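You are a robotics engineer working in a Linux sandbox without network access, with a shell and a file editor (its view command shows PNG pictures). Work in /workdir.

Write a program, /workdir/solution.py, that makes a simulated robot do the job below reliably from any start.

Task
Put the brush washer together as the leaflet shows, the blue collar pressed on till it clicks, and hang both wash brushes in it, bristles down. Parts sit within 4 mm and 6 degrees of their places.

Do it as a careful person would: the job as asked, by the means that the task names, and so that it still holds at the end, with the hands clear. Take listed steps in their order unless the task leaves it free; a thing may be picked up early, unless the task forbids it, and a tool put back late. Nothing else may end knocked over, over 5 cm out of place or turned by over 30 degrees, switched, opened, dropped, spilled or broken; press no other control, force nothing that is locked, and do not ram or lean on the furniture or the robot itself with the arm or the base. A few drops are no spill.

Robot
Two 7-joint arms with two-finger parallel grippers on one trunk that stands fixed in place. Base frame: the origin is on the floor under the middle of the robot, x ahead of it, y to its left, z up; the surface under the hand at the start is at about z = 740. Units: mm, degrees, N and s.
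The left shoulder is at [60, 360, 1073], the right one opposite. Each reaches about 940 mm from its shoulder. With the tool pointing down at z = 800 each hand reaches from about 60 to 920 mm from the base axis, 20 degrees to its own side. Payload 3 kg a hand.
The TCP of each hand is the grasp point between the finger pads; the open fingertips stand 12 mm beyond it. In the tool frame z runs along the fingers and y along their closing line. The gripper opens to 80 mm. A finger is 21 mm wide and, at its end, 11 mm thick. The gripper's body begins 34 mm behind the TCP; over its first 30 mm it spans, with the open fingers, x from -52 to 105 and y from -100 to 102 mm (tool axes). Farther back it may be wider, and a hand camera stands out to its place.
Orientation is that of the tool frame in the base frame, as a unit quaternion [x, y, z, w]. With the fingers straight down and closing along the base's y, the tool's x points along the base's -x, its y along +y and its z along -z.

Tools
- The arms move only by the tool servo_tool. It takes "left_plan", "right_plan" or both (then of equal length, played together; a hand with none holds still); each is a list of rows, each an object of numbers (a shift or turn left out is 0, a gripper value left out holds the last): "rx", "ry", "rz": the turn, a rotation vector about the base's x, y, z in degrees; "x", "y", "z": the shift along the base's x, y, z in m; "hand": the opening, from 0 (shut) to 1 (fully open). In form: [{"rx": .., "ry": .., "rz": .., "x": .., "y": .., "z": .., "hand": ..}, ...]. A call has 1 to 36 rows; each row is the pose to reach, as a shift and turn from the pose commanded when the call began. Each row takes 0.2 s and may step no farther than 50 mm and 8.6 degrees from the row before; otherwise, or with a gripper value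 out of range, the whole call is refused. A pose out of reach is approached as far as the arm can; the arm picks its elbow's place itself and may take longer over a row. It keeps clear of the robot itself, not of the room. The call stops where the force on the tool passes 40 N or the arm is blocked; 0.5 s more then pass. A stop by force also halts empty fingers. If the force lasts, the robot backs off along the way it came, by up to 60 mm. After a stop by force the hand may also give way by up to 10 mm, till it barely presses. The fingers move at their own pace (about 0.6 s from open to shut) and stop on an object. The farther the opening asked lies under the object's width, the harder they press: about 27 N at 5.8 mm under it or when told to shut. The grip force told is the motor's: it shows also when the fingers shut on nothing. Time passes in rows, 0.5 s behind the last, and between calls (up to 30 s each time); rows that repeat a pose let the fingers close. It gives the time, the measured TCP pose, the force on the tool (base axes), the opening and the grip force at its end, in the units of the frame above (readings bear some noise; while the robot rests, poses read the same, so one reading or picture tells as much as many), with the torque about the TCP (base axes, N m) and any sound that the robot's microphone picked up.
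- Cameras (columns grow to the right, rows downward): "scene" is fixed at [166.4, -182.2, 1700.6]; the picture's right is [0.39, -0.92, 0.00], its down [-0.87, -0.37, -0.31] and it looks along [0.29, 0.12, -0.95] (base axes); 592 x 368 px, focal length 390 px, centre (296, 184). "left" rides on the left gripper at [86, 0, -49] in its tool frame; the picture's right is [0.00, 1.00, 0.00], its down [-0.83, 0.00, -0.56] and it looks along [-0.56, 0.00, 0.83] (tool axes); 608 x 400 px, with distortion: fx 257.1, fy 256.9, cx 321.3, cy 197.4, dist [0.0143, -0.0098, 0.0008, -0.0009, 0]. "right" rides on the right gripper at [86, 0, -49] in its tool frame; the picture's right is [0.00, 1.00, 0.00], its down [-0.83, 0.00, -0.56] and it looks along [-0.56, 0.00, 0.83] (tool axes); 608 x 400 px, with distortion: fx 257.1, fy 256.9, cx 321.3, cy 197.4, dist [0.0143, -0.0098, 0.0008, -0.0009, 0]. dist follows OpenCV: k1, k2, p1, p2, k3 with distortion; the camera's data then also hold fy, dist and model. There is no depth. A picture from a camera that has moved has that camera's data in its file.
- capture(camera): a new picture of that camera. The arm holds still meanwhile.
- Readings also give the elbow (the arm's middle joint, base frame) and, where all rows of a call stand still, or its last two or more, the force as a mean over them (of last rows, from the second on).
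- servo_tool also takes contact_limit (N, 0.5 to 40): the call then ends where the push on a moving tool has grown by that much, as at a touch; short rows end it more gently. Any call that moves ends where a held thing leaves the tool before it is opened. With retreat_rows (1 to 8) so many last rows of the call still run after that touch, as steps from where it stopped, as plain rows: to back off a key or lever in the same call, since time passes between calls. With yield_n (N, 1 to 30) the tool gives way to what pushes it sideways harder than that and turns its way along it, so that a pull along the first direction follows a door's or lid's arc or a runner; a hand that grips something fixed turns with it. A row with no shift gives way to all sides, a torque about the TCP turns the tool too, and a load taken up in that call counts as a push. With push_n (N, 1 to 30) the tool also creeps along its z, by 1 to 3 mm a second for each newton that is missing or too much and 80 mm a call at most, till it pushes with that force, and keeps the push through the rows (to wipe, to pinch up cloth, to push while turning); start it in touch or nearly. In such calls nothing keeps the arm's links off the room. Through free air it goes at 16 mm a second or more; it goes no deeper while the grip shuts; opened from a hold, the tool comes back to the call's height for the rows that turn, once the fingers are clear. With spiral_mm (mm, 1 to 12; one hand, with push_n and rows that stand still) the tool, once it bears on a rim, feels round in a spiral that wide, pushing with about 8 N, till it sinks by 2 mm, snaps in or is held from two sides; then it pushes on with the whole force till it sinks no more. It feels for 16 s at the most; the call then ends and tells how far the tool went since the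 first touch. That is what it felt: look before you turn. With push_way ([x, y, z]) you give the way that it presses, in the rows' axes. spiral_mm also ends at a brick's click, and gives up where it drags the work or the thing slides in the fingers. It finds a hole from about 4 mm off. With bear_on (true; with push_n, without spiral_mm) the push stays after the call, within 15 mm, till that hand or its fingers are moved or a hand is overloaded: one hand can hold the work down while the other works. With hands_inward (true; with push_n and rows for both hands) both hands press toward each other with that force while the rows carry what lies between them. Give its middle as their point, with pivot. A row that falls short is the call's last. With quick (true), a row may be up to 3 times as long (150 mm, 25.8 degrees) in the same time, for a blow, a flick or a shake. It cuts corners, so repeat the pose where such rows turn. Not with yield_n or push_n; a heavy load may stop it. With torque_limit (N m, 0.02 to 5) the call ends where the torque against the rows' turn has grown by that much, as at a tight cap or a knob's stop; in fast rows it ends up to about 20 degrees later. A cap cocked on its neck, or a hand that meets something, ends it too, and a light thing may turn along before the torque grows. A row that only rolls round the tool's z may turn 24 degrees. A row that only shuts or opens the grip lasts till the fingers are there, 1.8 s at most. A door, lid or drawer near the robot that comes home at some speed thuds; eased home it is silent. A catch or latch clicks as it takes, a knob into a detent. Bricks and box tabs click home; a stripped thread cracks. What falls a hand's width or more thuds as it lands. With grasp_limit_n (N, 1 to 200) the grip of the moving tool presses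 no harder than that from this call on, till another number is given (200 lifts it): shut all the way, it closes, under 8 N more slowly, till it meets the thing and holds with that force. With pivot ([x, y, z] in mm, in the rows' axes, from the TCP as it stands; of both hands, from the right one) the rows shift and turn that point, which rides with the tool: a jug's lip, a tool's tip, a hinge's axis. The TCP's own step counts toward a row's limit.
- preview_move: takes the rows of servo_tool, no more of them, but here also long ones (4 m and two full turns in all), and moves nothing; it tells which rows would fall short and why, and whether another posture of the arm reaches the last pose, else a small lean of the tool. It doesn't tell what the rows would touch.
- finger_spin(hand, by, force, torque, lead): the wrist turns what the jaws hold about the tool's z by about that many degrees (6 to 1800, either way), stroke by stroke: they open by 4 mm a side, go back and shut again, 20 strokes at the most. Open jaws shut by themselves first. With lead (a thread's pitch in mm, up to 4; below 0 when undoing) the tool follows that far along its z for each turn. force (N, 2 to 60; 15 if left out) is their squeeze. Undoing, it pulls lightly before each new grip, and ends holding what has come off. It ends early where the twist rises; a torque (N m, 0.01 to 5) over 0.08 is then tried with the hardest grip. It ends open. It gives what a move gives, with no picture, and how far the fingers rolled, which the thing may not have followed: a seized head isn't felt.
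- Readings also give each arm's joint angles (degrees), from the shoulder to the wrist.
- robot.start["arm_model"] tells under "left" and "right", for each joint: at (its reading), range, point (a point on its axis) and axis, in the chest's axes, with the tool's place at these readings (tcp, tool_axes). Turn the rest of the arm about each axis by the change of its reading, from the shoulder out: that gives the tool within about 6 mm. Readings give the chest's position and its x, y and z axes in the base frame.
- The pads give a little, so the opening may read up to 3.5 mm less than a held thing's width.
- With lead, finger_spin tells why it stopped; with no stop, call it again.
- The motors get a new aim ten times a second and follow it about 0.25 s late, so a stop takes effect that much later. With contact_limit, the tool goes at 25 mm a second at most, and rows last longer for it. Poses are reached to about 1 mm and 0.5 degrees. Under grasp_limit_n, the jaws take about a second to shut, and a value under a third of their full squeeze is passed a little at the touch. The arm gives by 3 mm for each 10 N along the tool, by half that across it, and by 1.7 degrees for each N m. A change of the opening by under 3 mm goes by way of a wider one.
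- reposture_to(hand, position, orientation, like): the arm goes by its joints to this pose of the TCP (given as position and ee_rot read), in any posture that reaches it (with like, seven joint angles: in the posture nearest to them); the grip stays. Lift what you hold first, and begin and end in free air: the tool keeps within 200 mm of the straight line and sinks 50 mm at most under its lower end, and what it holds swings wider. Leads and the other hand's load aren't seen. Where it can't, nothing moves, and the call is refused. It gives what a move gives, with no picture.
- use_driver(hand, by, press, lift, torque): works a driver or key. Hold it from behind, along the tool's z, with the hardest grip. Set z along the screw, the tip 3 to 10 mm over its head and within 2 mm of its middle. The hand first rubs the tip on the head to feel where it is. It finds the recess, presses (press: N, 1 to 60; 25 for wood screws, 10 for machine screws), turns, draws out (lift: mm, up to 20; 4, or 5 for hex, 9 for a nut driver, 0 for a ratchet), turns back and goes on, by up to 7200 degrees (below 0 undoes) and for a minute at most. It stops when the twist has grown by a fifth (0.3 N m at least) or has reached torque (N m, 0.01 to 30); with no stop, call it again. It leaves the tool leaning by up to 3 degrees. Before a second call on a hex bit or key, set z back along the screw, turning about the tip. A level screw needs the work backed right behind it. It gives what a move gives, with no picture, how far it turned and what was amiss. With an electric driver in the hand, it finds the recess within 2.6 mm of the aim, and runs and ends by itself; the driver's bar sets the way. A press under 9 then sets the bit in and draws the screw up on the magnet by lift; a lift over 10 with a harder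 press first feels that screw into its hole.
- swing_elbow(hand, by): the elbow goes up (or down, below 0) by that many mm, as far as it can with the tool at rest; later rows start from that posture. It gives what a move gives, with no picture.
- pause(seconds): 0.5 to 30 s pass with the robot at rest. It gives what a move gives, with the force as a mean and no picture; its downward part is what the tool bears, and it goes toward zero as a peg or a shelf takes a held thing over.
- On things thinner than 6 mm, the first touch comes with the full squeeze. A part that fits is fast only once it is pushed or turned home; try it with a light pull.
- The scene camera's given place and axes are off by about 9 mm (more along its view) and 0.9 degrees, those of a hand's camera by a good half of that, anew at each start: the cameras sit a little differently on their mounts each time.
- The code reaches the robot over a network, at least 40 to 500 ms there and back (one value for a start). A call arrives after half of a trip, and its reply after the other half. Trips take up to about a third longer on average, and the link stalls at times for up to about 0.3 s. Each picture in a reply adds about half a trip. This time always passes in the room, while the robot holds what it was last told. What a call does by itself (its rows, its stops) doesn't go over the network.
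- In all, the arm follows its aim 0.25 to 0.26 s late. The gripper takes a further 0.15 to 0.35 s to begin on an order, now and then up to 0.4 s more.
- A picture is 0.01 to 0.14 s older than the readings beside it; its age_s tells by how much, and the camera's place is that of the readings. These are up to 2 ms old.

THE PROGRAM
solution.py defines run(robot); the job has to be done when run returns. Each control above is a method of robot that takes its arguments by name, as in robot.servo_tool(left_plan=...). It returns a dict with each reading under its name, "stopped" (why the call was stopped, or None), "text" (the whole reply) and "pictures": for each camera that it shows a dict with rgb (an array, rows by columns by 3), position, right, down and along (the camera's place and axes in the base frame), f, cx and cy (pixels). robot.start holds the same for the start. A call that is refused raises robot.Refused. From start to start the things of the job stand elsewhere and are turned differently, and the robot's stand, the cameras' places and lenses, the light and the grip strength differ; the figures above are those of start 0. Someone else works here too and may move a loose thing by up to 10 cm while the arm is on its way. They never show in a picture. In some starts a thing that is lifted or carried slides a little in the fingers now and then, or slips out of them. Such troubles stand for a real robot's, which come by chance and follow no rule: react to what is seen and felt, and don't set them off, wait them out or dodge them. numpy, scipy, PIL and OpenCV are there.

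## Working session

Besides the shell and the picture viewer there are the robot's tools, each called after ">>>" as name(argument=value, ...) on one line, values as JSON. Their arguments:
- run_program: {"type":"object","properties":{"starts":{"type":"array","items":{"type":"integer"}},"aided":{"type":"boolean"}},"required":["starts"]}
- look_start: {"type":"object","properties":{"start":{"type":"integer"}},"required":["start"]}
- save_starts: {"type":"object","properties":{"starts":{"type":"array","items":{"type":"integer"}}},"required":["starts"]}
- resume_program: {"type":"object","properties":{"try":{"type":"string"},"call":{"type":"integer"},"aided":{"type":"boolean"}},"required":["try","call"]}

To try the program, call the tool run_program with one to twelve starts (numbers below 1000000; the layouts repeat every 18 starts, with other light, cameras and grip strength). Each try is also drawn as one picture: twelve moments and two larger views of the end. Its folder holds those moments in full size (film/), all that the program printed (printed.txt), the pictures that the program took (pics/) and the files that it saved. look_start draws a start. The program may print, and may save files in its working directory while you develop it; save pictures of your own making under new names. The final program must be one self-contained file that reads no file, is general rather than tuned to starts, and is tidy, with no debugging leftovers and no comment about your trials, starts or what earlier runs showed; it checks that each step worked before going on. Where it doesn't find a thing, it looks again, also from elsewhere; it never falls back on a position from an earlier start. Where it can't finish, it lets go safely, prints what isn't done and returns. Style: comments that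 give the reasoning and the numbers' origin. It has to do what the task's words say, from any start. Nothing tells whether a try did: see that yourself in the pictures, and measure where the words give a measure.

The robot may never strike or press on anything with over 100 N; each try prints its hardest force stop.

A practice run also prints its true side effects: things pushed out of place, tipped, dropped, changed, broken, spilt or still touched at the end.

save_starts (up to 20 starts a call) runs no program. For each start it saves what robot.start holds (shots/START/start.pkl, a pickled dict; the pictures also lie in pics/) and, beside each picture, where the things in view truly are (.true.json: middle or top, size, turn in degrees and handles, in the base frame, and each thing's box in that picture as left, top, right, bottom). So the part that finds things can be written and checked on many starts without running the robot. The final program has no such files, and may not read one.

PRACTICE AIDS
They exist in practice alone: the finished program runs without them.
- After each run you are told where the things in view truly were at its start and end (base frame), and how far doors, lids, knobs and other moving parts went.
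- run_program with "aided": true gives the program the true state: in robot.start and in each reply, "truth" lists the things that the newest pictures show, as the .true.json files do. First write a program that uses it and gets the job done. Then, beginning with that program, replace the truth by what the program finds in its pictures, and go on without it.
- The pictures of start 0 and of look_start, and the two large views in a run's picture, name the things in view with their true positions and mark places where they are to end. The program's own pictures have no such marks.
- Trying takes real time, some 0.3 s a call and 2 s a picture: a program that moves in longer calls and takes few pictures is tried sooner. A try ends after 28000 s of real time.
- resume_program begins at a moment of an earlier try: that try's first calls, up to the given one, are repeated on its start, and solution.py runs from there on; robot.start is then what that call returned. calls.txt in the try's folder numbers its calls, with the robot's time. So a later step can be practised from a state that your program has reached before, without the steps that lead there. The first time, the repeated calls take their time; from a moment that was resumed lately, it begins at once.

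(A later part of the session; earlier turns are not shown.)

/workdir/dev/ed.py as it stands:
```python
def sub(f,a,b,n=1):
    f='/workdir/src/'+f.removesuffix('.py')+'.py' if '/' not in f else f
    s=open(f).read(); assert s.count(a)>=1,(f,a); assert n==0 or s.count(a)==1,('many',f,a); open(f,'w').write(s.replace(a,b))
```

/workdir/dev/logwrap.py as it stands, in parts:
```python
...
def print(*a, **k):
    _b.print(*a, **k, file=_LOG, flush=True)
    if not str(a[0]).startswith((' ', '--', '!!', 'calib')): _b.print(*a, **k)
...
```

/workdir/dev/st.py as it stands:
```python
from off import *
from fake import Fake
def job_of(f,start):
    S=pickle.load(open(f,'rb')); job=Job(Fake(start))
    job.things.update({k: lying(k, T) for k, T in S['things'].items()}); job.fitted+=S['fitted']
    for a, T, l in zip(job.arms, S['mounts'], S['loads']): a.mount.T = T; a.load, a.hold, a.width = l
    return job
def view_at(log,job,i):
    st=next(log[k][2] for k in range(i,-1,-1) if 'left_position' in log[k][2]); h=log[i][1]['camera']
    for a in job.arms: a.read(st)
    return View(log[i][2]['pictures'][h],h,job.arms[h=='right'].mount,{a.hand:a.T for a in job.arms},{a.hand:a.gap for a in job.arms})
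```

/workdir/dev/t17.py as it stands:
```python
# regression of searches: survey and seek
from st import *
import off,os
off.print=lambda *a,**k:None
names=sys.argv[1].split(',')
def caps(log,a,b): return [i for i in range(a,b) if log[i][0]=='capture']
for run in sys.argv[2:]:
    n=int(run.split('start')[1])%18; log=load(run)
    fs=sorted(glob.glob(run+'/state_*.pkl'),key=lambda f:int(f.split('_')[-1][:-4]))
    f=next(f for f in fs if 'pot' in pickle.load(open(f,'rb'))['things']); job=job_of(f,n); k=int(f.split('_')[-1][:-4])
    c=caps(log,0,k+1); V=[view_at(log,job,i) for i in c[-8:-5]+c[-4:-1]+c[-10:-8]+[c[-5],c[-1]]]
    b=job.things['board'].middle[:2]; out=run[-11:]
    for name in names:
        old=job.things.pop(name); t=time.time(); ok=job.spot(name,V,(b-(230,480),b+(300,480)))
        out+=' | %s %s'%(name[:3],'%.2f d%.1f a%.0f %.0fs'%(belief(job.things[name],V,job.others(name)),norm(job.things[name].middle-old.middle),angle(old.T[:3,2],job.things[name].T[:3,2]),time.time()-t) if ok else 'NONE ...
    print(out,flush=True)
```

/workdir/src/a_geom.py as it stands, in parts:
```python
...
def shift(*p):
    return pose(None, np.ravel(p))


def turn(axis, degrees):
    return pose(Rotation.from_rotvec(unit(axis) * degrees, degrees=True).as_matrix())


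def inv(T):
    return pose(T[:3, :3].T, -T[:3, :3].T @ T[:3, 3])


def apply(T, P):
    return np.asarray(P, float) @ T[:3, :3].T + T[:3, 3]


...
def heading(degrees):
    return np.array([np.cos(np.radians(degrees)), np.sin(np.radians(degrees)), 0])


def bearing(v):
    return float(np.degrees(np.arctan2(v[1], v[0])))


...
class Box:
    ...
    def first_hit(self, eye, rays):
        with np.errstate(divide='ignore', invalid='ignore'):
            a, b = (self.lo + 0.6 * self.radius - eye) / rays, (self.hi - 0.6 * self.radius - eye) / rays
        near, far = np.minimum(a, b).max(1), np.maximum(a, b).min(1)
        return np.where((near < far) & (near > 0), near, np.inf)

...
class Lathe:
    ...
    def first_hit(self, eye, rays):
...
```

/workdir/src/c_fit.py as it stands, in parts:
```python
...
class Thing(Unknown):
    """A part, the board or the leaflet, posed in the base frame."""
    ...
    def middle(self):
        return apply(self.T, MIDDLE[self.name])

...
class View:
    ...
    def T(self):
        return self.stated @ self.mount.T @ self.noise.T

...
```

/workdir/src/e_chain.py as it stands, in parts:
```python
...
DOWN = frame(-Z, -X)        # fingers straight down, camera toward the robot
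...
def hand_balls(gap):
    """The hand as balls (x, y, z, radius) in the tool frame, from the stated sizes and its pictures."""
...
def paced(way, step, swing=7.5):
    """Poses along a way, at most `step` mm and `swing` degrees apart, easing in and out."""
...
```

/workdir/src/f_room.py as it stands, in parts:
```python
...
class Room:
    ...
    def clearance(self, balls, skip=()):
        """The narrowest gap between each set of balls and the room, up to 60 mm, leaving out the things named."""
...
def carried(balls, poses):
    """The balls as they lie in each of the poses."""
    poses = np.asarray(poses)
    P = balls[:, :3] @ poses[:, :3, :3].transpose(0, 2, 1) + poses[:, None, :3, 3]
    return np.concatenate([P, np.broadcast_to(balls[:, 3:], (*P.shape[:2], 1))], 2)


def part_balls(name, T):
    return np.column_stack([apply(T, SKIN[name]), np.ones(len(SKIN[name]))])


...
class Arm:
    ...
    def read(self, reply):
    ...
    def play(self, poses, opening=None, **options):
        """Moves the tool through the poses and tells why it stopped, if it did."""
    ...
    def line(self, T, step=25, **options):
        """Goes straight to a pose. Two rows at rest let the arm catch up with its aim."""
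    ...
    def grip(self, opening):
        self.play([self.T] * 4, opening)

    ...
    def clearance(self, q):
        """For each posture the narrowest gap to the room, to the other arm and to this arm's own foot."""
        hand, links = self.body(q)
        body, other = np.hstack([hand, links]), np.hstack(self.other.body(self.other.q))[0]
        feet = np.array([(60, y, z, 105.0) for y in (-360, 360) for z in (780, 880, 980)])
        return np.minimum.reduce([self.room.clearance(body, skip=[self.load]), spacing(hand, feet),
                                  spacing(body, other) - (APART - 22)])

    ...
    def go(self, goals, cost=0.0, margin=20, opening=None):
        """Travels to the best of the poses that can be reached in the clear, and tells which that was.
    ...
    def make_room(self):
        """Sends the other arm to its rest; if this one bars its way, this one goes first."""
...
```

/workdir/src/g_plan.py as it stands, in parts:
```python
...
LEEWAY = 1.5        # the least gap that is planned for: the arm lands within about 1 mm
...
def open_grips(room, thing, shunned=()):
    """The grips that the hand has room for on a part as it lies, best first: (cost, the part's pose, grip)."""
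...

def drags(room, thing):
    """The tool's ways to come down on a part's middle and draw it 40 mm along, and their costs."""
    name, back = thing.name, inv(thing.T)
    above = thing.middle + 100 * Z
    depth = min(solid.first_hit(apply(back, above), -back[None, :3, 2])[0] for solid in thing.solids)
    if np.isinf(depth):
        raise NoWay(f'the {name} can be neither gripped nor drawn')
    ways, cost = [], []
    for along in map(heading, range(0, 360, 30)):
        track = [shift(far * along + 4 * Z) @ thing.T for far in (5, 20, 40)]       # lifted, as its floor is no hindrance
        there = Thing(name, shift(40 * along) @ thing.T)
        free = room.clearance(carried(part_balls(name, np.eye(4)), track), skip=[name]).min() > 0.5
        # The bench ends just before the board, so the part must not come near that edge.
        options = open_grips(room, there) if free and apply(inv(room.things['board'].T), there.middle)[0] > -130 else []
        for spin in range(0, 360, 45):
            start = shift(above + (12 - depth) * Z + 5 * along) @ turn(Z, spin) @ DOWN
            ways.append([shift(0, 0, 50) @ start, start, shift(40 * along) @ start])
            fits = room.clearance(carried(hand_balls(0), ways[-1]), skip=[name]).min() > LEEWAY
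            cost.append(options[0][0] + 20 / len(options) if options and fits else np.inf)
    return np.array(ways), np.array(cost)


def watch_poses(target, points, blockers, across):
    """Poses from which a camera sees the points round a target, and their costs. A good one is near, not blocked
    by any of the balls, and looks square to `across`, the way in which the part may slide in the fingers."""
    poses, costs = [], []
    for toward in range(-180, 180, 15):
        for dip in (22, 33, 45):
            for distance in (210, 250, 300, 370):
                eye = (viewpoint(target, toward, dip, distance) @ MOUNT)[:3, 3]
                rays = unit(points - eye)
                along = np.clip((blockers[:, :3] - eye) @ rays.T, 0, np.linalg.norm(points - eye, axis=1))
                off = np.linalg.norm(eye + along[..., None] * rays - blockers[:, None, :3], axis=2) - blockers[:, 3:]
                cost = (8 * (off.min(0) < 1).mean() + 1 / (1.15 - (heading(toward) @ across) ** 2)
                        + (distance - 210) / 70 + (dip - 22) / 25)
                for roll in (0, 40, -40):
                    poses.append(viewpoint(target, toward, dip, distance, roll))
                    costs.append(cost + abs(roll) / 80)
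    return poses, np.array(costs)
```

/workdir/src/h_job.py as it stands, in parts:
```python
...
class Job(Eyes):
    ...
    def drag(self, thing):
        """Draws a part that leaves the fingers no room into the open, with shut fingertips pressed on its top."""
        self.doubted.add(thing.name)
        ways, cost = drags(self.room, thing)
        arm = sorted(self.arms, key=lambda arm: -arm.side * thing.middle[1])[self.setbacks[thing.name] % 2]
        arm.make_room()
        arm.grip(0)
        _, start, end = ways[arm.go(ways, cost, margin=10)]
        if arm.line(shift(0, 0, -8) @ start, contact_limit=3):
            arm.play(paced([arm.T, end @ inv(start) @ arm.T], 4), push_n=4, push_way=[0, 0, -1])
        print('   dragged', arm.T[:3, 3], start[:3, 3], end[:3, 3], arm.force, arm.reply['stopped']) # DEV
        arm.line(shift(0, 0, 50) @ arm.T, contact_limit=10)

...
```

>>> run_program(starts=[66,67,68,70,74,75,76,77])

```text
start 66: the program ran to its end; ended at 1182 s after 344 calls; force stops 0; side effects: none; picture: runs/030_start66/film.png
truly, at the start (base frame, mm): washer pot middle [542.0, 151.0, 789.0], turned 132.0 degrees; scrub sieve middle [474.0, 381.0, 789.0], turned -2.0 degrees; square post middle [657.0, 144.0, 764.0], turned -98.0 degrees; brush hanger middle [658.0, -35.0, 764.0], turned 55.0 degrees; green wash brush middle [497.0, -57.0, 765.0], turned -90.0 degrees; yellow wash brush middle [497.0, 8.0, 765.0], turned -90.0 degrees; splash collar middle [633.0, 366.0, 763.0], turned -23.0 degrees; brush washer board middle [547.0, 139.0, 753.0], turned -90.0 degrees; brush washer leaflet middle [863.0, 67.0, 873.0], turned -93.0 degrees
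truly, at the end (base frame, mm): washer pot middle [542.0, 151.0, 789.0], turned 132.0 degrees; scrub sieve middle [549.0, 143.0, 805.0], turned -67.0 degrees; square post middle [509.0, 187.0, 831.0], turned -48.0 degrees; brush hanger middle [537.0, 157.0, 886.0], turned 132.0 degrees; green wash brush middle [561.0, 129.0, 878.0], turned 28.0 degrees; yellow wash brush middle [538.0, 155.0, 879.0], turned 90.0 degrees; splash collar middle [550.0, 142.0, 832.0], turned -60.0 degrees
post: wedged on purpose
yellow: wedged on purpose
yellow: no grip on the yellow leads to its place
green: wedged on purpose
The brush washer is put together, with both brushes in it.
calls 345 pictures 120 real 1687 cpu 375

start 67: the program ran to its end; ended at 1806 s after 510 calls; force stops 4, the hardest at 40 N; side effects: none; picture: runs/030_start67/film.png
truly, at the start (base frame, mm): washer pot middle [442.0, 88.0, 789.0], turned 86.0 degrees; scrub sieve middle [383.0, 250.0, 790.0], turned -95.0 degrees; square post middle [658.0, 82.0, 764.0], turned -16.0 degrees; brush hanger middle [636.0, -188.0, 753.0], turned 2.0 degrees; green wash brush middle [504.0, -123.0, 765.0], turned -88.0 degrees; yellow wash brush middle [502.0, -59.0, 765.0], turned -88.0 degrees; splash collar middle [690.0, 306.0, 760.0], turned 108.0 degrees; brush washer leaflet middle [888.0, 28.0, 873.0], turned -90.0 degrees; brush washer board middle [548.0, 74.0, 753.0], turned -88.0 degrees
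truly, at the end (base frame, mm): washer pot middle [441.0, 88.0, 789.0], turned 86.0 degrees; scrub sieve middle [440.0, 76.0, 805.0], turned -64.0 degrees; brush hanger middle [442.0, 96.0, 886.0], turned 86.0 degrees; green wash brush middle [567.0, 338.0, 747.0], turned 90.0 degrees; yellow wash brush middle [442.0, 93.0, 879.0], turned -179.0 degrees; splash collar middle [440.0, 77.0, 832.0], turned 84.0 degrees
post: wedged on purpose
post: the right arm has no clear way
hanger: wedged on purpose
yellow: wedged on purpose
yellow: the right arm has no clear way
green: wedged on purpose
green: the right arm has no clear way
green: no grip on the green leads to its place
green: the right arm has no clear way
green: the left arm has no clear way
green: the right arm has no clear way
green: the fingers did not close on the green as they should
green: the fingers did not close on the green as they should
Not done: green, last look.
calls 511 pictures 191 real 2461 cpu 779

start 68: the program ran to its end; ended at 1786 s after 402 calls; force stops 0; side effects: none; picture: runs/030_start68/film.png
truly, at the start (base frame, mm): washer pot middle [509.0, 47.0, 789.0], turned -50.0 degrees; scrub sieve middle [581.0, 297.0, 790.0], turned -122.0 degrees; square post middle [713.0, 57.0, 764.0], turned 0.0 degrees; brush hanger middle [595.0, -175.0, 764.0], turned 3.0 degrees; green wash brush middle [537.0, -129.0, 765.0], turned -95.0 degrees; yellow wash brush middle [542.0, -64.0, 765.0], turned -95.0 degrees; splash collar middle [742.0, 205.0, 763.0], turned 131.0 degrees; brush washer board middle [603.0, 62.0, 753.0], turned -95.0 degrees
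truly, at the end (base frame, mm): washer pot middle [509.0, 47.0, 789.0], turned -50.0 degrees; scrub sieve middle [501.0, 56.0, 805.0], turned 159.0 degrees; square post middle [765.0, -88.0, 745.0], turned -16.0 degrees; brush hanger middle [595.0, -175.0, 764.0], turned 3.0 degrees; green wash brush middle [537.0, -129.0, 765.0], turned -95.0 degrees; yellow wash brush middle [542.0, -64.0, 765.0], turned -95.0 degrees; splash collar middle [502.0, 56.0, 832.0], turned 112.0 degrees
post: wedged on purpose
post: the left arm has no clear way
post: the left arm has no clear way
post: the post is not to be found
post: the left arm has no clear way
post: the left arm has no clear way
Not done: post, hanger, yellow, green, last look.
calls 403 pictures 176 real 2475 cpu 843

start 70: the program ran to its end; ended at 1299 s after 404 calls; force stops 1, the hardest at 40 N; side effects: none; picture: runs/030_start70/film.png
truly, at the start (base frame, mm): washer pot middle [605.0, 10.0, 789.0], turned 41.0 degrees; scrub sieve middle [547.0, 184.0, 793.0], turned -156.0 degrees; square post middle [715.0, -21.0, 764.0], turned -85.0 degrees; brush hanger middle [770.0, -144.0, 761.0], turned -81.0 degrees; green wash brush middle [539.0, -207.0, 765.0], turned -95.0 degrees; yellow wash brush middle [545.0, -142.0, 765.0], turned -95.0 degrees; splash collar middle [668.0, 245.0, 760.0], turned -95.0 degrees; brush washer board middle [605.0, -16.0, 753.0], turned -95.0 degrees; brush washer leaflet middle [925.0, 4.0, 873.0], turned -84.0 degrees
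truly, at the end (base frame, mm): washer pot middle [605.0, 11.0, 789.0], turned 41.0 degrees; scrub sieve middle [597.0, 4.0, 805.0], turned 178.0 degrees; square post middle [642.0, 43.0, 831.0], turned -49.0 degrees; brush hanger middle [611.0, 16.0, 886.0], turned 41.0 degrees; green wash brush middle [583.0, -8.0, 878.0], turned 84.0 degrees; yellow wash brush middle [608.0, 14.0, 879.0], turned -94.0 degrees; splash collar middle [596.0, 3.0, 832.0], turned -133.0 degrees
hanger: wedged on purpose
yellow: wedged on purpose
yellow: the left arm has no clear way
yellow: no grip on the yellow leads to its place
yellow: the fingers did not close on the yellow as they should
yellow: the fingers did not close on the yellow as they should
yellow: the left arm has no clear way
yellow: the fingers did not close on the yellow as they should
green: wedged on purpose
green: the left arm has no clear way
green: the fingers did not close on the green as they should
The brush washer is put together, with both brushes in it.
calls 405 pictures 147 real 2093 cpu 595

start 74: the program ran to its end; ended at 1059 s after 362 calls; force stops 0; side effects: none; picture: runs/030_start74/film.png
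truly, at the start (base frame, mm): washer pot middle [435.0, -13.0, 789.0], turned -30.0 degrees; scrub sieve middle [479.0, 200.0, 793.0], turned 123.0 degrees; square post middle [660.0, 4.0, 764.0], turned -13.0 degrees; brush hanger middle [504.0, -287.0, 759.0], turned -73.0 degrees; green wash brush middle [504.0, -199.0, 765.0], turned -89.0 degrees; yellow wash brush middle [503.0, -134.0, 765.0], turned -89.0 degrees; splash collar middle [642.0, 255.0, 761.0], turned 132.0 degrees; brush washer board middle [550.0, -2.0, 753.0], turned -89.0 degrees; brush washer leaflet middle [870.0, 83.0, 873.0], turned -99.0 degrees
truly, at the end (base frame, mm): washer pot middle [434.0, -12.0, 789.0], turned -30.0 degrees; scrub sieve middle [423.0, -7.0, 805.0], turned 52.0 degrees; square post middle [477.0, -37.0, 831.0], turned -120.0 degrees; brush hanger middle [441.0, -16.0, 886.0], turned -30.0 degrees; green wash brush middle [409.0, 2.0, 878.0], turned 42.0 degrees; yellow wash brush middle [438.0, -15.0, 879.0], turned 162.0 degrees; splash collar middle [424.0, -7.0, 832.0], turned 73.0 degrees
post: wedged on purpose
hanger: wedged on purpose
hanger: the right arm fell short
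yellow: wedged on purpose
green: wedged on purpose
green: the left arm has no clear way
The brush washer is put together, with both brushes in it.
calls 363 pictures 128 real 1625 cpu 372

start 75: the program ran to its end; ended at 1127 s after 323 calls; force stops 0; side effects: none; picture: runs/030_start75/film.png
truly, at the start (base frame, mm): washer pot middle [657.0, 103.0, 789.0], turned 98.0 degrees; scrub sieve middle [493.0, 206.0, 789.0], turned -163.0 degrees; square post middle [764.0, 120.0, 764.0], turned 101.0 degrees; brush hanger middle [605.0, -189.0, 753.0], turned -28.0 degrees; green wash brush middle [601.0, -78.0, 765.0], turned -91.0 degrees; yellow wash brush middle [603.0, -13.0, 765.0], turned -91.0 degrees; splash collar middle [789.0, 361.0, 760.0], turned -77.0 degrees; brush washer board middle [654.0, 117.0, 753.0], turned -91.0 degrees
truly, at the end (base frame, mm): washer pot middle [657.0, 103.0, 789.0], turned 98.0 degrees; scrub sieve middle [660.0, 92.0, 805.0], turned -140.0 degrees; square post middle [651.0, 152.0, 831.0], turned -82.0 degrees; brush hanger middle [656.0, 111.0, 886.0], turned 98.0 degrees; green wash brush middle [661.0, 75.0, 878.0], turned 114.0 degrees; yellow wash brush middle [657.0, 108.0, 879.0], turned -33.0 degrees; splash collar middle [659.0, 92.0, 832.0], turned -110.0 degrees
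post: wedged on purpose
post: the right arm has no clear way
hanger: wedged on purpose
yellow: wedged on purpose
green: wedged on purpose
green: the right arm has no clear way
The brush washer is put together, with both brushes in it.
calls 324 pictures 115 real 1728 cpu 413

start 76: the program ran to its end; ended at 943 s after 319 calls; force stops 0; side effects: none; picture: runs/030_start76/film.png
truly, at the start (base frame, mm): washer pot middle [475.0, 87.0, 789.0], turned -17.0 degrees; scrub sieve middle [440.0, 278.0, 789.0], turned -33.0 degrees; square post middle [706.0, 83.0, 764.0], turned -6.0 degrees; brush hanger middle [723.0, -57.0, 764.0], turned 138.0 degrees; green wash brush middle [538.0, -110.0, 765.0], turned -93.0 degrees; yellow wash brush middle [541.0, -45.0, 765.0], turned -93.0 degrees; splash collar middle [701.0, 303.0, 763.0], turned -156.0 degrees
truly, at the end (base frame, mm): washer pot middle [474.0, 87.0, 789.0], turned -17.0 degrees; scrub sieve middle [463.0, 91.0, 805.0], turned -10.0 degrees; brush hanger middle [482.0, 84.0, 886.0], turned -17.0 degrees; green wash brush middle [446.0, 95.0, 878.0], turned -81.0 degrees; yellow wash brush middle [479.0, 85.0, 879.0], turned -63.0 degrees; splash collar middle [464.0, 90.0, 831.0], turned 176.0 degrees
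post: wedged on purpose
post: the right arm has no clear way
yellow: wedged on purpose
yellow: the fingers did not close on the yellow as they should
green: wedged on purpose
green: the left arm has no clear way
The brush washer is put together, with both brushes in it.
calls 320 pictures 116 real 1446 cpu 320

start 77: the program ran to its end; ended at 472 s after 134 calls; force stops 0; side effects: none; picture: runs/030_start77/film.png
truly, at the start (base frame, mm): washer pot middle [521.0, 91.0, 789.0], turned -66.0 degrees; scrub sieve middle [419.0, 306.0, 785.0], turned -149.0 degrees; square post middle [701.0, 83.0, 764.0], turned -10.0 degrees; brush hanger middle [793.0, 27.0, 753.0], turned -86.0 degrees; green wash brush middle [541.0, -117.0, 765.0], turned -90.0 degrees; yellow wash brush middle [542.0, -52.0, 765.0], turned -90.0 degrees; splash collar middle [703.0, 332.0, 761.0], turned 65.0 degrees; brush washer board middle [591.0, 78.0, 753.0], turned -90.0 degrees
truly, at the end (base frame, mm): washer pot middle [521.0, 91.0, 789.0], turned -66.0 degrees; scrub sieve middle [516.0, 101.0, 805.0], turned -122.0 degrees; square post middle [767.0, 223.0, 745.0], turned -91.0 degrees; brush hanger middle [793.0, 27.0, 753.0], turned -86.0 degrees; green wash brush middle [541.0, -117.0, 765.0], turned -90.0 degrees; yellow wash brush middle [542.0, -52.0, 765.0], turned -90.0 degrees; splash collar middle [516.0, 102.0, 832.0], turned -11.0 degrees
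post: wedged on purpose
post: the right arm has no clear way
post: the left arm has no clear way
post: the right arm has no clear way
post: the left arm has no clear way
post: the right arm has no clear way
post: the left arm has no clear way
post: the right arm has no clear way
Not done: post, hanger, yellow, green, last look.
calls 135 pictures 53 real 710 cpu 167
```

```bash
cd /workdir; for n in 67 70; do echo == $n; grep -nE "wedging|dragged|^(post|hanger|yellow|green):|spot (post|hanger|yellow|green)|plan (post|hanger|yellow|green)|   gap|heard|follow.*stopped" runs/030_start$n/log.txt | sed -n '7,$p' | sed 's/array//g; s/grip at//; s/  */ /g' | cut -c1-150 | tail -62; done
```

```text
== 67
112: spot yellow 0.72 (([723.77, 209.34, 745.33]), ([ 0.04, -1. , -0.02]))
114:yellow: the right arm has no clear way
117: spot yellow 0.73 (([723.92, 209.59, 745.5 ]), ([ 0.05, -1. , -0.02]))
119: dragged [746.4 249.2 765.8] [726.42 213.92 764.5 ] [746.42 248.56 764.5 ] [-0.7 -2. 3.7] None
120: spot yellow 0.75 (([735.14, 232.12, 744.62]), ([ 0.05, -1. , -0.03]))
121: plan yellow left cost 17.6 [12.5 -0. 38. ] along [-1. 0. -0.09] x [ 0.09 -0. -1. ]
124: gap 7.1 miss [-0.73 -0.28 -0.77 0.14 -0.55 0.05] [0.06 0.16 0.18]
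125: spot yellow 0.71 (([632.92, 255.17, 756.38]), ([ 0.02, -1. , -0.01]))
126: plan yellow left cost 7.5 [ 12.5 -0. 121. ] along [-0.91 0. -0.41] x [ 0.41 -0. -0.91]
129: gap 12.9 miss [ 0.34 0.03 -0.93 0.3 0.18 0.11] [-0.04 0.07 0. ]
142: plan green left cost 15.4 [ 3.5 -0. 121. ] along [-1. 0. -0.09] x [ 0.09 -0. -1. ]
145: gap 12.9 miss [ 0.51 0.16 0.44 0.03 -0.11 0.34] [ 0.15 0.29 -0.06]
147: wedging green gap 7.2 [ 10.25 254.12 10.69]
148:green: wedged on purpose
151: spot green 0.49 (([557.48, 319.49, 751.92]), ([-0.99, 0.04, 0.13]))
152: spot green 0.64 (([547.98, 326.14, 747.18]), ([1. , 0.03, 0. ]))
154:green: the right arm has no clear way
157: spot green 0.59 (([547.44, 325.93, 747.51]), ([ 1. , 0.03, -0. ]))
158: spot green 0.63 (([548.2 , 326.15, 747.33]), ([1. , 0.03, 0. ]))
160: dragged [570. 364.2 755.7] [550.7 330.48 766.33] [570.7 365.12 766.33] [-0.9 0.1 0.2] None
162: spot green 0.58 (([554.86, 334.25, 746.12]), ([ 1. , 0.03, -0.01]))
163: spot green 0.49 (([555.35, 336.65, 744.4 ]), ([ 1. , 0.05, -0.03]))
164: spot green 0.57 (([555.12, 334.03, 746.37]), ([ 1. , 0.03, -0.01]))
165: spot green 0.50 (([555.27, 336.54, 744.34]), ([ 1. , 0.05, -0.03]))
167: spot green 0.59 (([555.32, 334.86, 744.85]), ([1. , 0.02, 0.01]))
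168: spot green 0.61 (([555.25, 334.2 , 746.69]), ([ 1. , 0.03, -0. ]))
169: dragged [563.1 339.3 765.8] [559.58 336.7 765.69] [594.22 356.7 765.69] [-1. 0.6 1.1] stopped in row 4 (left hand): the force on the tool passed 
170: spot green 0.51 (([557.88, 337.88, 741.74]), ([ 1. , 0.03, -0.01]))
171: spot green 0.46 (([557.31, 337.38, 744.34]), ([ 1. , 0.05, -0.03]))
172: spot green 0.56 (([557.29, 335.34, 746.24]), ([ 1. , 0.03, -0.01]))
174: spot green 0.62 (([557.27, 335.13, 746.77]), ([ 1. , 0.03, -0. ]))
175: dragged [572.1 343.8 766.3] [561.6 337.63 765.77] [596.24 357.63 765.77] [-0.7 -0.3 4.3] stopped in row 6 (left hand): the force on the tool pass
176: spot green 0.49 (([591.89, 320.7 , 752.28]), ([ 1. , -0.01, -0.05]))
177: spot green 0.45 (([561.5 , 321.93, 749.12]), ([ 1. , 0.07, -0.02]))
179: spot green 0.66 (([561.35, 325.58, 746.36]), ([ 1. , 0.03, -0. ]))
180:green: no grip on the green leads to its place
183:green: the right arm has no clear way
186: spot green 0.48 (([578.51, 320.52, 752.25]), ([-1. , 0.01, 0.06]))
187: spot green 0.65 (([561.48, 325.13, 747.12]), ([1. , 0.02, 0. ]))
189: dragged [583.9 364.2 759. ] [563.98 329.46 766.12] [583.98 364.1 766.12] [ 0. 0.2 -0.3] None
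190: spot green 0.59 (([573.56, 328.49, 747.47]), ([1. , 0.01, 0. ]))
191: spot green 0.52 (([575.34, 328.47, 738.21]), ([1. , 0.03, 0.01]))
192:green: the left arm has no clear way
195: spot green 0.56 (([573.58, 328.51, 747.61]), ([1. , 0.02, 0. ]))
196: spot green 0.50 (([574.72, 328.36, 738.06]), ([1. , 0.03, 0.01]))
198:green: the right arm has no clear way
201: spot green 0.56 (([573.68, 328.58, 747.33]), ([1. , 0.02, 0. ]))
202: spot green 0.64 (([574.19, 328.65, 747.06]), ([1. , 0.02, 0. ]))
204: dragged [598. 367.2 758.6] [576.69 332.98 766.06] [596.69 367.62 766.06] [-0.6 -0.4 0. ] None
206: spot green 0.53 (([582.27, 339.13, 743.52]), ([ 1. , -0.01, 0.02]))
207: spot green 0.48 (([581.63, 339.91, 744.1 ]), ([ 1. , 0.03, -0.03]))
208: spot green 0.55 (([581.76, 338.06, 746.09]), ([ 1. , 0.02, -0.01]))
210: spot green 0.62 (([581.63, 337.69, 746.5 ]), ([ 1. , 0.01, -0. ]))
211: plan green left cost 20.2 [12.31 -2.17 38. ] along [-0.98 0.17 -0.09] x [ 0.09 -0.02 -1. ]
214: gap 0.0 miss [-0.6 -0.08 -1.03 -0.16 -0.1 -0.01] [-0.68 0.22 2.15]
215:green: the fingers did not close on the green as they should
218: spot green 0.56 (([582.04, 338.4 , 745.84]), ([ 1. , 0.03, -0.01]))
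219: spot green 0.59 (([582.37, 337.94, 746.81]), ([1. , 0.03, 0. ]))
221: plan green left cost 16.5 [ 12.31 -2.17 177. ] along [-0.98 0.17 -0.09] x [-0.09 0.02 1. ]
222: plan green left cost 21.7 [ 12.31 -2.17 177. ] along [-0.98 0.17 -0.09] x [ 0.09 -0.02 -1. ]
225: gap 0.3 miss [ 0.88 -0.86 -0.13 -0.07 0.08 -0.31] [-0.11 -0.08 0.13]
226:green: the fingers did not close on the green as they should
== 70
63: gap 18.3 miss [-0.06 -0.31 1.12 -0.05 0.12 -0.15] [ 0.03 -0.1 0.07]
64: wedging hanger gap 2.5 [ 179.93 -139.95 -0.85]
65:hanger: wedged on purpose
68: spot hanger 0.81 (([ 773.45, -171.71, 745.81]), ([-0.01, -0. , 1. ]))
70: plan hanger right cost 3.5 [ 0. 0. 25.] along [ 0. 0. -1.] x [-0. -1. 0.]
73: gap 18.2 miss [-0.1 1.09 -0.19 -0.03 0.15 -0.09] [ 0.18 -0.19 -0.19]
85: plan yellow right cost 15.0 [ 3.5 -0. 121. ] along [-1. 0. -0.09] x [ 0.09 -0. -1. ]
88: gap 12.7 miss [ 0.47 -0.68 -0.43 0.3 0.13 -0.09] [ 0.02 0.08 -0.04]
89: wedging yellow gap 4.6 [ 59.38 -251.58 12.11]
90:yellow: wedged on purpose
93: spot yellow 0.61 (([ 644.38, -266.75, 749.22]), ([-1. , 0.06, -0.02]))
95:yellow: the left arm has no clear way
98: spot yellow 0.61 (([ 643.83, -266.7 , 749.48]), ([-1. , 0.06, -0.02]))
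100: dragged [ 620.3 -305.6 758. ] [ 641.33 -271.03 768.48] [ 621.33 -305.67 768.48] [ 0.5 -0.1 0.2] None
101: spot yellow 0.71 (([ 635.1 , -277.25, 748.01]), ([-1. , 0.08, 0.01]))
102: dragged [ 667.8 -294.9 765.9] [ 639.43 -279.75 767.01] [ 674.08 -299.75 767.01] [-0.4 1.3 1.1] stopped in row 11 (right hand): the force on the t
103: spot yellow 0.71 (([ 648.46, -279.46, 748.16]), ([-1. , 0.09, 0.01]))
104: dragged [ 687.4 -304. 759.9] [ 652.79 -281.96 767.16] [ 687.43 -301.96 767.16] [-0.2 -0.6 0. ] None
106: spot yellow 0.74 (([ 657.11, -284.12, 748.68]), ([-1. , 0.05, 0. ]))
107:yellow: no grip on the yellow leads to its place
110: plan yellow right cost 14.0 [ 12.31 -2.17 177. ] along [-0.98 0.17 -0.09] x [-0.09 0.02 1. ]
111: plan yellow right cost 20.2 [ 12.31 -2.17 177. ] along [-0.98 0.17 -0.09] x [-0.09 0.02 1. ]
114: gap 0.0 miss [-0.47 0.59 0.4 0.1 0.25 -0.03] [ 0.02 -0.07 -0.03]
115:yellow: the fingers did not close on the yellow as they should
118: spot yellow 0.68 (([ 659.18, -276.91, 747.73]), ([-1. , -0.04, 0.01]))
120: plan yellow right cost 15.7 [ 12.31 -2.17 177. ] along [-0.95 0.17 -0.26] x [-0.25 0.04 0.97]
121: plan yellow right cost 22.5 [ 12.31 -2.17 177. ] along [-0.98 0.17 -0.09] x [ 0.09 -0.02 -1. ]
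124: gap 0.1 miss [-0.06 1.35 0.57 0.01 -0.43 0.13] [-0.32 0.1 0.09]
125:yellow: the fingers did not close on the yellow as they should
128: spot yellow 0.73 (([ 658.91, -281.95, 747.91]), ([-1. , 0.05, 0.01]))
130:yellow: the left arm has no clear way
133: spot yellow 0.72 (([ 659.46, -282.02, 747.96]), ([-1. , 0.05, 0.01]))
135: dragged [ 699.1 -303.8 762.8] [ 663.79 -284.52 766.96] [ 698.43 -304.52 766.96] [-2. 0. 2.7] None
136: spot yellow 0.73 (([ 675.48, -288.77, 748.12]), ([-1. , 0.1 , 0.01]))
137: plan yellow right cost 16.0 [ 12.31 -2.17 177. ] along [-0.98 0.17 -0.09] x [-0.09 0.02 1. ]
140: gap 0.0 miss [-0.61 1.18 1.23 -0.15 -0.35 -0.16] [-0.05 -0.05 0.34]
141:yellow: the fingers did not close on the yellow as they should
144: spot yellow 0.73 (([ 675.94, -287.31, 747.93]), ([-0.99, 0.12, 0.01]))
146: plan yellow right cost 22.4 [12.31 -2.17 82. ] along [-0.98 0.17 -0.09] x [-0.09 0.02 1. ]
149: gap 6.6 miss [ 0.23 -0.35 0.57 -0.26 0.27 0.28] [0.31 0.05 0.25]
150: spot yellow 0.71 (([535.26, 172.05, 757.88]), ([-0.7 , -0.71, -0. ]))
151: plan yellow left cost 7.9 [ 12.5 -0. 121. ] along [-0.84 0. -0.54] x [ 0.54 -0. -0.84]
154: gap 12.6 miss [ 0.23 -0.17 1.45 0.1 -0.04 -0.39] [-0.11 0.03 -0.03]
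167: plan green right cost 15.7 [ 3.5 0. 121. ] along [-1. 0. -0.09] x [-0.09 0. 1. ]
171: gap 12.6 miss [ 0.01 0.09 -0.01 -0.46 -0.4 -0.05] [ 0.13 0.16 -0.05]
172: wedging green gap 7.5 [ 180.62 -149.62 11. ]
173:green: wedged on purpose
176: spot green 0.77 (([ 772.86, -180.98, 746.99]), ([-0.09, -1. , 0. ]))
178:green: the left arm has no clear way
182: spot green 0.76 (([ 773.07, -181.06, 747.39]), ([-0.09, -1. , -0. ]))
184: dragged [ 796. -221.4 765.8] [ 775.57 -185.39 766.39] [ 795.57 -220.04 766.39] [0.5 3.1 2.4] None
185: spot green 0.74 (([ 782.51, -199.4 , 746.07]), ([-0.1 , -1. , 0.01]))
186: plan green right cost 13.4 [ 12.5 0. 177. ] along [-1. 0. -0.09] x [-0.09 0. 1. ]
189: gap 0.1 miss [-1.32 -0.08 -0.25 0.13 -0.89 0.09] [-0.1 -0.04 0.03]
190:green: the fingers did not close on the green as they should
193: spot green 0.78 (([ 788.66, -199.2 , 746.02]), ([-0.19, -0.98, 0. ]))
195: plan green right cost 11.0 [ 12.5 -0. 111. ] along [-0.77 0. -0.64] x [ 0.64 -0. -0.77]
196: plan green right cost 15.7 [ 12.5 -0. 111. ] along [-0.77 0. -0.64] x [ 0.64 -0. -0.77]
199: gap 12.4 miss [ 0.24 -0.8 -0.35 0.18 0.33 0.21] [ 0.03 -0.02 -0.22]
200: spot green 0.77 (([ 649.28, -200.44, 758.14]), ([-0. , -1. , 0.01]))
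201: plan green right cost 7.2 [ 12.5 -0. 121. ] along [-0.84 0. -0.54] x [ 0.54 -0. -0.84]
204: gap 12.5 miss [-0.06 0.42 0.6 0.21 0.29 -0.09] [-0.13 -0.06 0.01]
```

```bash
cd /workdir; for n in 66 68 74 75 76 77; do echo == $n; grep -nE "wedging (post|hanger)|dragged|^(post|hanger):|spot (post)|plan (post)|^-- call.*'collar'\]$" runs/030_start$n/log.txt | sed -n '3,$p' | sed 's/array//g; s/grip at//; s/  */ /g' | cut -c1-130 | awk '/wedging post/{p=1} p' | head -14; done
```

```text
== 66
46: wedging post gap 6.6 [ -72.23 -251.26 22.92]
47:post: wedged on purpose
49:-- call 90 clock 252.9 cpu 67 ['sieve', 'collar']
52: spot post 0.85 (([ 467.42, -111.9 , 742.86]), ([-1. , 0.01, -0. ]))
54: dragged [ 445. -150.5 761.8] [ 464.92 -116.23 759.68] [ 444.92 -150.87 759.68] [0.7 2.2 5.2] None
55: spot post 0.86 (([ 449.19, -145.17, 742.88]), ([-1. , -0.06, -0. ]))
56: plan post left cost 10.2 [12.5 0. 86. ] along [-1. 0. -0.09] x [-0.09 0. 1. ]
62:-- call 125 clock 372.5 cpu 99 ['sieve', 'collar']
101: dragged [ 564.7 -138.2 765.5] [ 600.34 -116.95 765.3 ] [ 565.69 -136.95 765.3 ] [ 1.5 -0.4 3. ] None
103: dragged [ 620.1 -142.9 762.5] [ 587.65 -120.03 765.12] [ 622.29 -140.03 765.12] [0. 1.3 0.1] None
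106: dragged [ 561.1 -146.3 763.5] [ 595.49 -126.66 764.79] [ 560.84 -146.66 764.79] [0.5 0.4 0.4] None
138: dragged [ 606.3 -153.5 757.3] [ 604.69 -112.79 766.27] [ 604.69 -152.79 766.27] [ 0. 0. -0.3] None
140: dragged [ 563.8 -146. 765.9] [ 599.96 -126.42 764.88] [ 565.32 -146.42 764.88] [0.7 1. 2.5] None
== 68
43: wedging post gap 6.2 [ 176.58 -137.01 9.51]
44:post: wedged on purpose
46:-- call 76 clock 209.2 cpu 73 ['sieve', 'collar']
48: spot post 0.00 None
49: spot post 0.36 (([337.31, 142.2 , 754.06]), ([ 0.98, 0.11, -0.14]))
50: spot post 0.00 None
51: spot post 0.38 (([576.33, 238.64, 745.14]), ([0.09, 1. , 0.01]))
52: spot post 0.17 (([607.06, 236.12, 746.33]), ([ 0.13, 0.99, -0.01]))
54: spot post 0.49 (([396.34, 81.77, 743.9 ]), ([-0., 1., -0.]))
55: spot post 0.12 (([451.29, 92.57, 755.22]), ([-0.77, -0.64, 0.02]))
56: spot post 0.31 (([700.13, 35.89, 754.49]), ([ 0.09, 1. , -0.02]))
57: spot post 0.14 (([758.74, 11.56, 769.29]), ([ 0.99, -0.11, 0.08]))
58: spot post 0.69 (([764.36, -88.27, 744.76]), ([0.07, 1. , 0.02]))
60:post: the left arm has no clear way
== 74
51: wedging post gap 6.6 [-67.58 253.14 21.09]
52:post: wedged on purpose
54:-- call 92 clock 245.3 cpu 111 ['sieve', 'collar']
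55: spot post 0.69 (([480.49, 248.89, 743.43]), ([ 1. , 0. , -0.01]))
57: dragged [443.8 271. 761.9] [476.16 251.39 760.25] [441.52 271.39 760.25] [ 0.6 -0.9 4.2] None
58: spot post 0.76 (([447.37, 269.1 , 743.44]), ([-1. , -0.01, -0. ]))
59: plan post left cost 8.1 [-12.5 0. 100. ] along [ 0.97 0. -0.26] x [-0.26 0. -0.97]
67:-- call 123 clock 338.4 cpu 144 ['sieve', 'collar']
83: wedging hanger gap 5.1 [ 190.52 -143.13 49.27]
84:hanger: wedged on purpose
88:hanger: the right arm fell short
125: dragged [457.9 286.9 756.6] [479.41 252.03 765.79] [459.41 286.67 765.79] [-0.5 0.2 -0.2] None
127: dragged [450.3 295.3 757.8] [472.03 261.16 765.47] [452.03 295.8 765.47] [-0.9 0.5 0.5] None
164: dragged [ 751.9 -187.6 765.8] [ 732.53 -155.87 764.93] [ 752.53 -190.51 764.93] [-1.2 2. 5. ] None
== 75
45: wedging post gap 5.3 [-66.49 250.67 8.8 ]
46:post: wedged on purpose
48:-- call 78 clock 222.6 cpu 69 ['sieve', 'collar']
49: spot post 0.78 (([592.11, 367.83, 745.07]), ([-1. , 0.01, 0.01]))
51:post: the right arm has no clear way
53:-- call 86 clock 252.8 cpu 83 ['sieve', 'collar']
54: spot post 0.74 (([593.12, 367.51, 744.23]), ([ 1. , -0.01, -0.01]))
56: dragged [594.3 413.1 761.7] [593.12 372.51 761.05] [593.12 412.51 761.05] [-0.2 -0.8 3.5] None
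57: spot post 0.75 (([594.85, 404.85, 744.1 ]), ([-1. , 0.09, 0.01]))
58: plan post left cost 7.8 [-12.5 0. 86. ] along [ 0.91 0. -0.41] x [-0.41 0. -0.91]
66:-- call 114 clock 331.7 cpu 111 ['sieve', 'collar']
79: wedging hanger gap 3.0 [-69.53 248.81 16.81]
80:hanger: wedged on purpose
112: dragged [ 616.8 -172.3 756.3] [ 636.92 -137.94 766.55] [ 616.92 -172.58 766.55] [-0.5 0.9 -0.1] None
== 76
44: wedging post gap 6.1 [-65.52 250.82 9.56]
45:post: wedged on purpose
47:-- call 78 clock 211.9 cpu 71 ['sieve', 'collar']
49: spot post 0.79 (([542.23, 335.73, 745.04]), ([-1. , 0.06, -0. ]))
51:post: the right arm has no clear way
53:-- call 87 clock 241.5 cpu 87 ['sieve', 'collar']
54: spot post 0.77 (([542.59, 335.79, 744.3 ]), ([-1. , 0.06, -0. ]))
56: dragged [564.9 373.4 761.9] [545.09 340.12 761.12] [565.09 374.77 761.12] [-1. -0.3 4.1] None
57: spot post 0.72 (([561.19, 368.83, 744.6 ]), ([ 1. , 0.01, -0. ]))
58: plan post left cost 7.5 [12.5 -0. 86. ] along [-0.91 0. -0.41] x [ 0.41 -0. -0.91]
65:-- call 114 clock 318.2 cpu 116 ['sieve', 'collar']
152: dragged [ 646.6 -211.7 761.1] [ 646.57 -171.86 767.53] [ 646.57 -211.86 767.53] [ 0.8 -0.4 0.5] None
== 77
44: wedging post gap 5.3 [175.51 144.1 21.47]
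45:post: wedged on purpose
47:-- call 80 clock 251.1 cpu 75 ['sieve', 'collar']
48: spot post 0.74 (([766.91, 221.23, 743.13]), ([ 0.02, 1. , -0.01]))
50:post: the right arm has no clear way
52:-- call 88 clock 278.3 cpu 83 ['sieve', 'collar']
53: spot post 0.73 (([766.75, 221.43, 743.55]), ([ 0.02, 1. , -0.01]))
55:post: the left arm has no clear way
57:-- call 95 clock 310.8 cpu 96 ['sieve', 'collar']
58: spot post 0.74 (([766.65, 221.1 , 743.55]), ([ 0.02, 1. , -0.01]))
60:post: the right arm has no clear way
62:-- call 103 clock 341.2 cpu 109 ['sieve', 'collar']
64: spot post 0.75 (([766.71, 221.3 , 743.54]), ([ 0.02, 1. , -0.02]))
66:post: the left arm has no clear way
```

```bash
cd /workdir/dev; python - <<'E'
from ed import sub
import re
s=open('../src/g_plan.py').read()
a=s.index('def drags('); b=s.index('def watch_poses(')
s=s[:a]+'''def drags(room, thing):
    """The tool's ways to come down on a part's middle and draw it to where it can be gripped, and their costs."""
    name, back = thing.name, inv(thing.T)
    above = thing.middle + 100 * Z
    top = above - Z * min(100, *(solid.first_hit(apply(back, above), -back[None, :3, 2])[0] for solid in thing.solids))
    ways, cost = [], []
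    for way, far in itertools.product(range(0, 360, 30), (22, 45, 85)):
        along = heading(bearing(room.things['board'].T[:3, 0]) + way)
        there = Thing(name, shift(far * along) @ thing.T)
        track = [shift(share * far * along + 4 * Z) @ thing.T for share in (0.2, 0.6, 1)]      # its floor is no hindrance
        free = room.clearance(carried(part_balls(name, np.eye(4)), track), skip=[name]).min() > 0.5
        # The bench ends just before the board, so the part must not come near that edge.
        options = open_grips(room, there) if free and apply(inv(room.things['board'].T), there.middle)[0] > -130 else []
        for spin in range(0, 360, 45):
            start = shift(top + 12 * Z + 4 * along) @ turn(Z, spin) @ DOWN
            ways.append([shift(0, 0, 50) @ start, start, shift(far * along) @ start])
            # The fingertips are wider than the part; they may brush over the board's edge beside it.
            fits = room.clearance(carried(hand_balls(0), shift(0, 0, 4) @ ways[-1]), skip=[name]).min() > LEEWAY
            cost.append(options[0][0] + 40 / len(options) + far / 40 if options and fits else np.inf)
    return np.array(ways), np.array(cost)


'''+s[b:]
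open('../src/g_plan.py','w').write(s)
sub('h_job','''        arm = sorted(self.arms, key=lambda arm: -arm.side * thing.middle[1])[self.setbacks[thing.name] % 2]
        arm.make_room()
        arm.grip(0)
        _, start, end = ways[arm.go(ways, cost, margin=10)]
        if arm.line(shift(0, 0, -8) @ start, contact_limit=3):
            arm.play(paced([arm.T, end @ inv(start) @ arm.T], 4), push_n=4, push_way=[0, 0, -1])
''','''        arm = max(self.arms, key=lambda arm: arm.side * thing.middle[1])
        arm.make_room()
        arm.grip(0)
        _, start, end = ways[arm.go(ways, cost, margin=10)]
        if arm.line(shift(0, 0, -6) @ start, contact_limit=3):
            pressed = shift(0, 0, -1.5) @ arm.T     # the arm's give turns this into about 5 N
            arm.play([pressed, *paced([pressed, end @ inv(start) @ pressed], 5)], contact_limit=15)
''')
E
cat > t32.py <<'E'
from st import *
for a in sys.argv[1:]:
    run,st,name=a.split(':'); job=job_of(f'../runs/{run}/state_{st}.pkl',int(run.split('start')[1])%18)
    t=job.things[name]; print(a, apply(inv(job.things['board'].T),t.middle), 'leaflet', apply(inv(job.things['board'].T),job.things['leaflet'].T[:3,3]))
    t0=time.time(); w,c=drags(job.room,t); print('%.0f s'%(time.time()-t0)); print(c.reshape(12,3,8).min(2).T)
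    try: job.drag(t)
    except Setback as e: print(e)
E
ls ../runs/030_start68/state*; OMP_NUM_THREADS=1 python t32.py 030_start77:88:post 023_start64:245:post 030_start68:$(grep "^-- call" ../runs/030_start68/log.txt | awk '$3>76{print $3; exit}'):post | cut -c1-160
```

```text
../runs/030_start68/state_0.pkl
../runs/030_start68/state_144.pkl
../runs/030_start68/state_203.pkl
../runs/030_start68/state_23.pkl
../runs/030_start68/state_283.pkl
../runs/030_start68/state_324.pkl
../runs/030_start68/state_34.pkl
../runs/030_start68/state_43.pkl
../runs/030_start68/state_54.pkl
../runs/030_start68/state_65.pkl
../runs/030_start68/state_76.pkl
030_start77:88:post [175.11 144.89  -7.54] leaflet [267.14  37.17 -10.76]
1 s
[[inf inf inf inf inf inf inf inf inf inf inf inf]
 [inf inf inf inf inf inf inf inf inf inf inf inf]
 [inf inf inf inf inf inf inf inf inf inf inf inf]]
the left arm has no clear way
023_start64:245:post [179.07 133.26  -5.97] leaflet [254.67 -24.39 -10.7 ]
13 s
[[  inf   inf   inf   inf   inf   inf   inf   inf   inf   inf   inf   inf]
 [  inf 20.1  10.95   inf   inf   inf   inf   inf   inf   inf   inf   inf]
 [  inf   inf  8.94 11.4    inf   inf   inf   inf   inf   inf   inf   inf]]
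   dragged [766.7  167.04 755.29] [766.7  167.04 761.29] [806.41 242.19 761.29] [ 0.  -1.  -0.5] None
030_start68:144:post [ 173.25 -135.42   -6.66] leaflet [255.84 -29.89 -11.08]
19 s
[[ 9.44   inf   inf   inf   inf   inf   inf   inf   inf   inf   inf   inf]
 [  inf   inf   inf   inf   inf   inf   inf   inf   inf   inf  8.32   inf]
 [  inf   inf   inf   inf   inf   inf   inf   inf   inf 11.48 28.83   inf]]
   dragged [766.06 -91.89 755.58] [766.06 -91.89 761.58] [ 785.17 -132.63  761.58] [ 0.1 -0.3  0. ] None
```

```bash
cd /workdir/dev; python - <<'E'
from ed import sub
sub('g_plan',"shift(share * far * along + 4 * Z)","shift(share * far * along + 6 * Z)")
sub('g_plan',"track), skip=[name]).min() > 0.5","track), skip=[name]).min() > 0")
E
OMP_NUM_THREADS=1 python t32.py 030_start77:88:post | cut -c1-160; sed -i 's/ok=job.spot(name,V,(b-(230,480),b+(300,480)))/ok=job.spot(name,V,(b-(230,480),b+(300,480)),closer=False)/' t17.py; (OMP_NUM_THREADS=1 timeout 540 python t17.py post ../runs/026_start6* > o1.txt 2>&1 &  OMP_NUM_THREADS=1 timeout 540 python t17.py post ../runs/026_start7* > o2.txt 2>&1; wait); cat o1.txt o2.txt | cut -c1-120
```

```text
030_start77:88:post [175.11 144.89  -7.54] leaflet [267.14  37.17 -10.76]
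16 s
[[inf inf inf inf inf inf inf inf inf inf inf inf]
 [inf inf inf inf inf inf inf inf inf inf inf inf]
 [inf inf inf inf inf inf inf inf inf inf inf inf]]
the left arm has no clear way
026_start66 | pos 0.71 d0.6 a0 8s
026_start67 | pos 0.65 d0.4 a0 7s
026_start68 | pos 0.73 d0.5 a0 5s
026_start69 | pos 0.66 d0.2 a0 7s
026_start70 | pos 0.68 d0.5 a0 8s
026_start71 | pos 0.70 d0.8 a1 8s
026_start72 | pos 0.64 d1.3 a2 7s
026_start73 | pos 0.65 d0.5 a0 8s
026_start74 | pos 0.62 d0.4 a0 7s
026_start75 | pos 0.67 d0.4 a0 8s
026_start76 | pos 0.65 d0.7 a0 7s
026_start77 | pos 0.67 d0.8 a0 5s
```

```bash
cd /workdir/dev; cat > t33.py <<'E'
from st import *
job=job_of('../runs/030_start77/state_88.pkl',77%18); room=job.room; t=job.things['post']; B=job.things['board'].T
for k,o in job.things.items(): print(k, apply(inv(B),o.middle), bearing((inv(B)@o.T)[:3,0]).__round__())
print(t.T[:3,2])
for way,far in ((0,22),(30,22),(60,45),(60,85),(90,85)):
    along=heading(bearing(B[:3,0])+way); there=Thing('post',shift(far*along)@t.T)
    track=[shift(s*far*along+6*Z)@t.T for s in (.2,.6,1)]
    top=t.middle+5*Z
    print(way,far,room.clearance(carried(part_balls('post',np.eye(4)),track),skip=['post']),len(open_grips(room,there)),
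      np.array([room.clearance(carried(hand_balls(0),[shift(top+16*Z+(4+d)*along)@turn(Z,s)@DOWN for d in (0,far)]),skip=['post']).min() for s in range(0,360,45)]))
E
OMP_NUM_THREADS=1 python t33.py
```

```text
pot [-75.07  23.55  38.  ] -66
board [0. 0. 0.] 0
leaflet [267.14  37.17 -10.76] 3
collar [-75.25  23.84  80.58] -36
hanger [201.66 -51.13  -5.41] -86
yellow [ -65.98 -130.36   13.98] -172
green [ -66.22 -195.33   14.05] -150
sieve [-75.51  23.38  23.72] 24
post [175.11 144.89  -7.54] 89
[ 0.02  1.   -0.01]
0 22 [2.34 2.34 2.34] 0 [  4.2    0.85 -11.45  -3.08  -2.97   0.85 -11.45  -3.08]
30 22 [2.34 2.34 2.34] 0 [ 3.73  1.46 -8.98 -0.62 -0.5   1.46 -8.98 -0.62]
60 45 [2.34 2.34 2.34] 0 [  2.56   0.37 -11.93  -3.57  -3.46   0.37 -11.93  -3.57]
60 85 [2.34 2.34 2.34] 0 [  2.56 -18.38 -30.06  -3.5  -22.21 -18.38 -30.06  -4.32]
90 85 [2.34 2.34 2.34] 4 [1.53 1.46 1.46 1.46 1.53 1.46 1.46 1.46]
```

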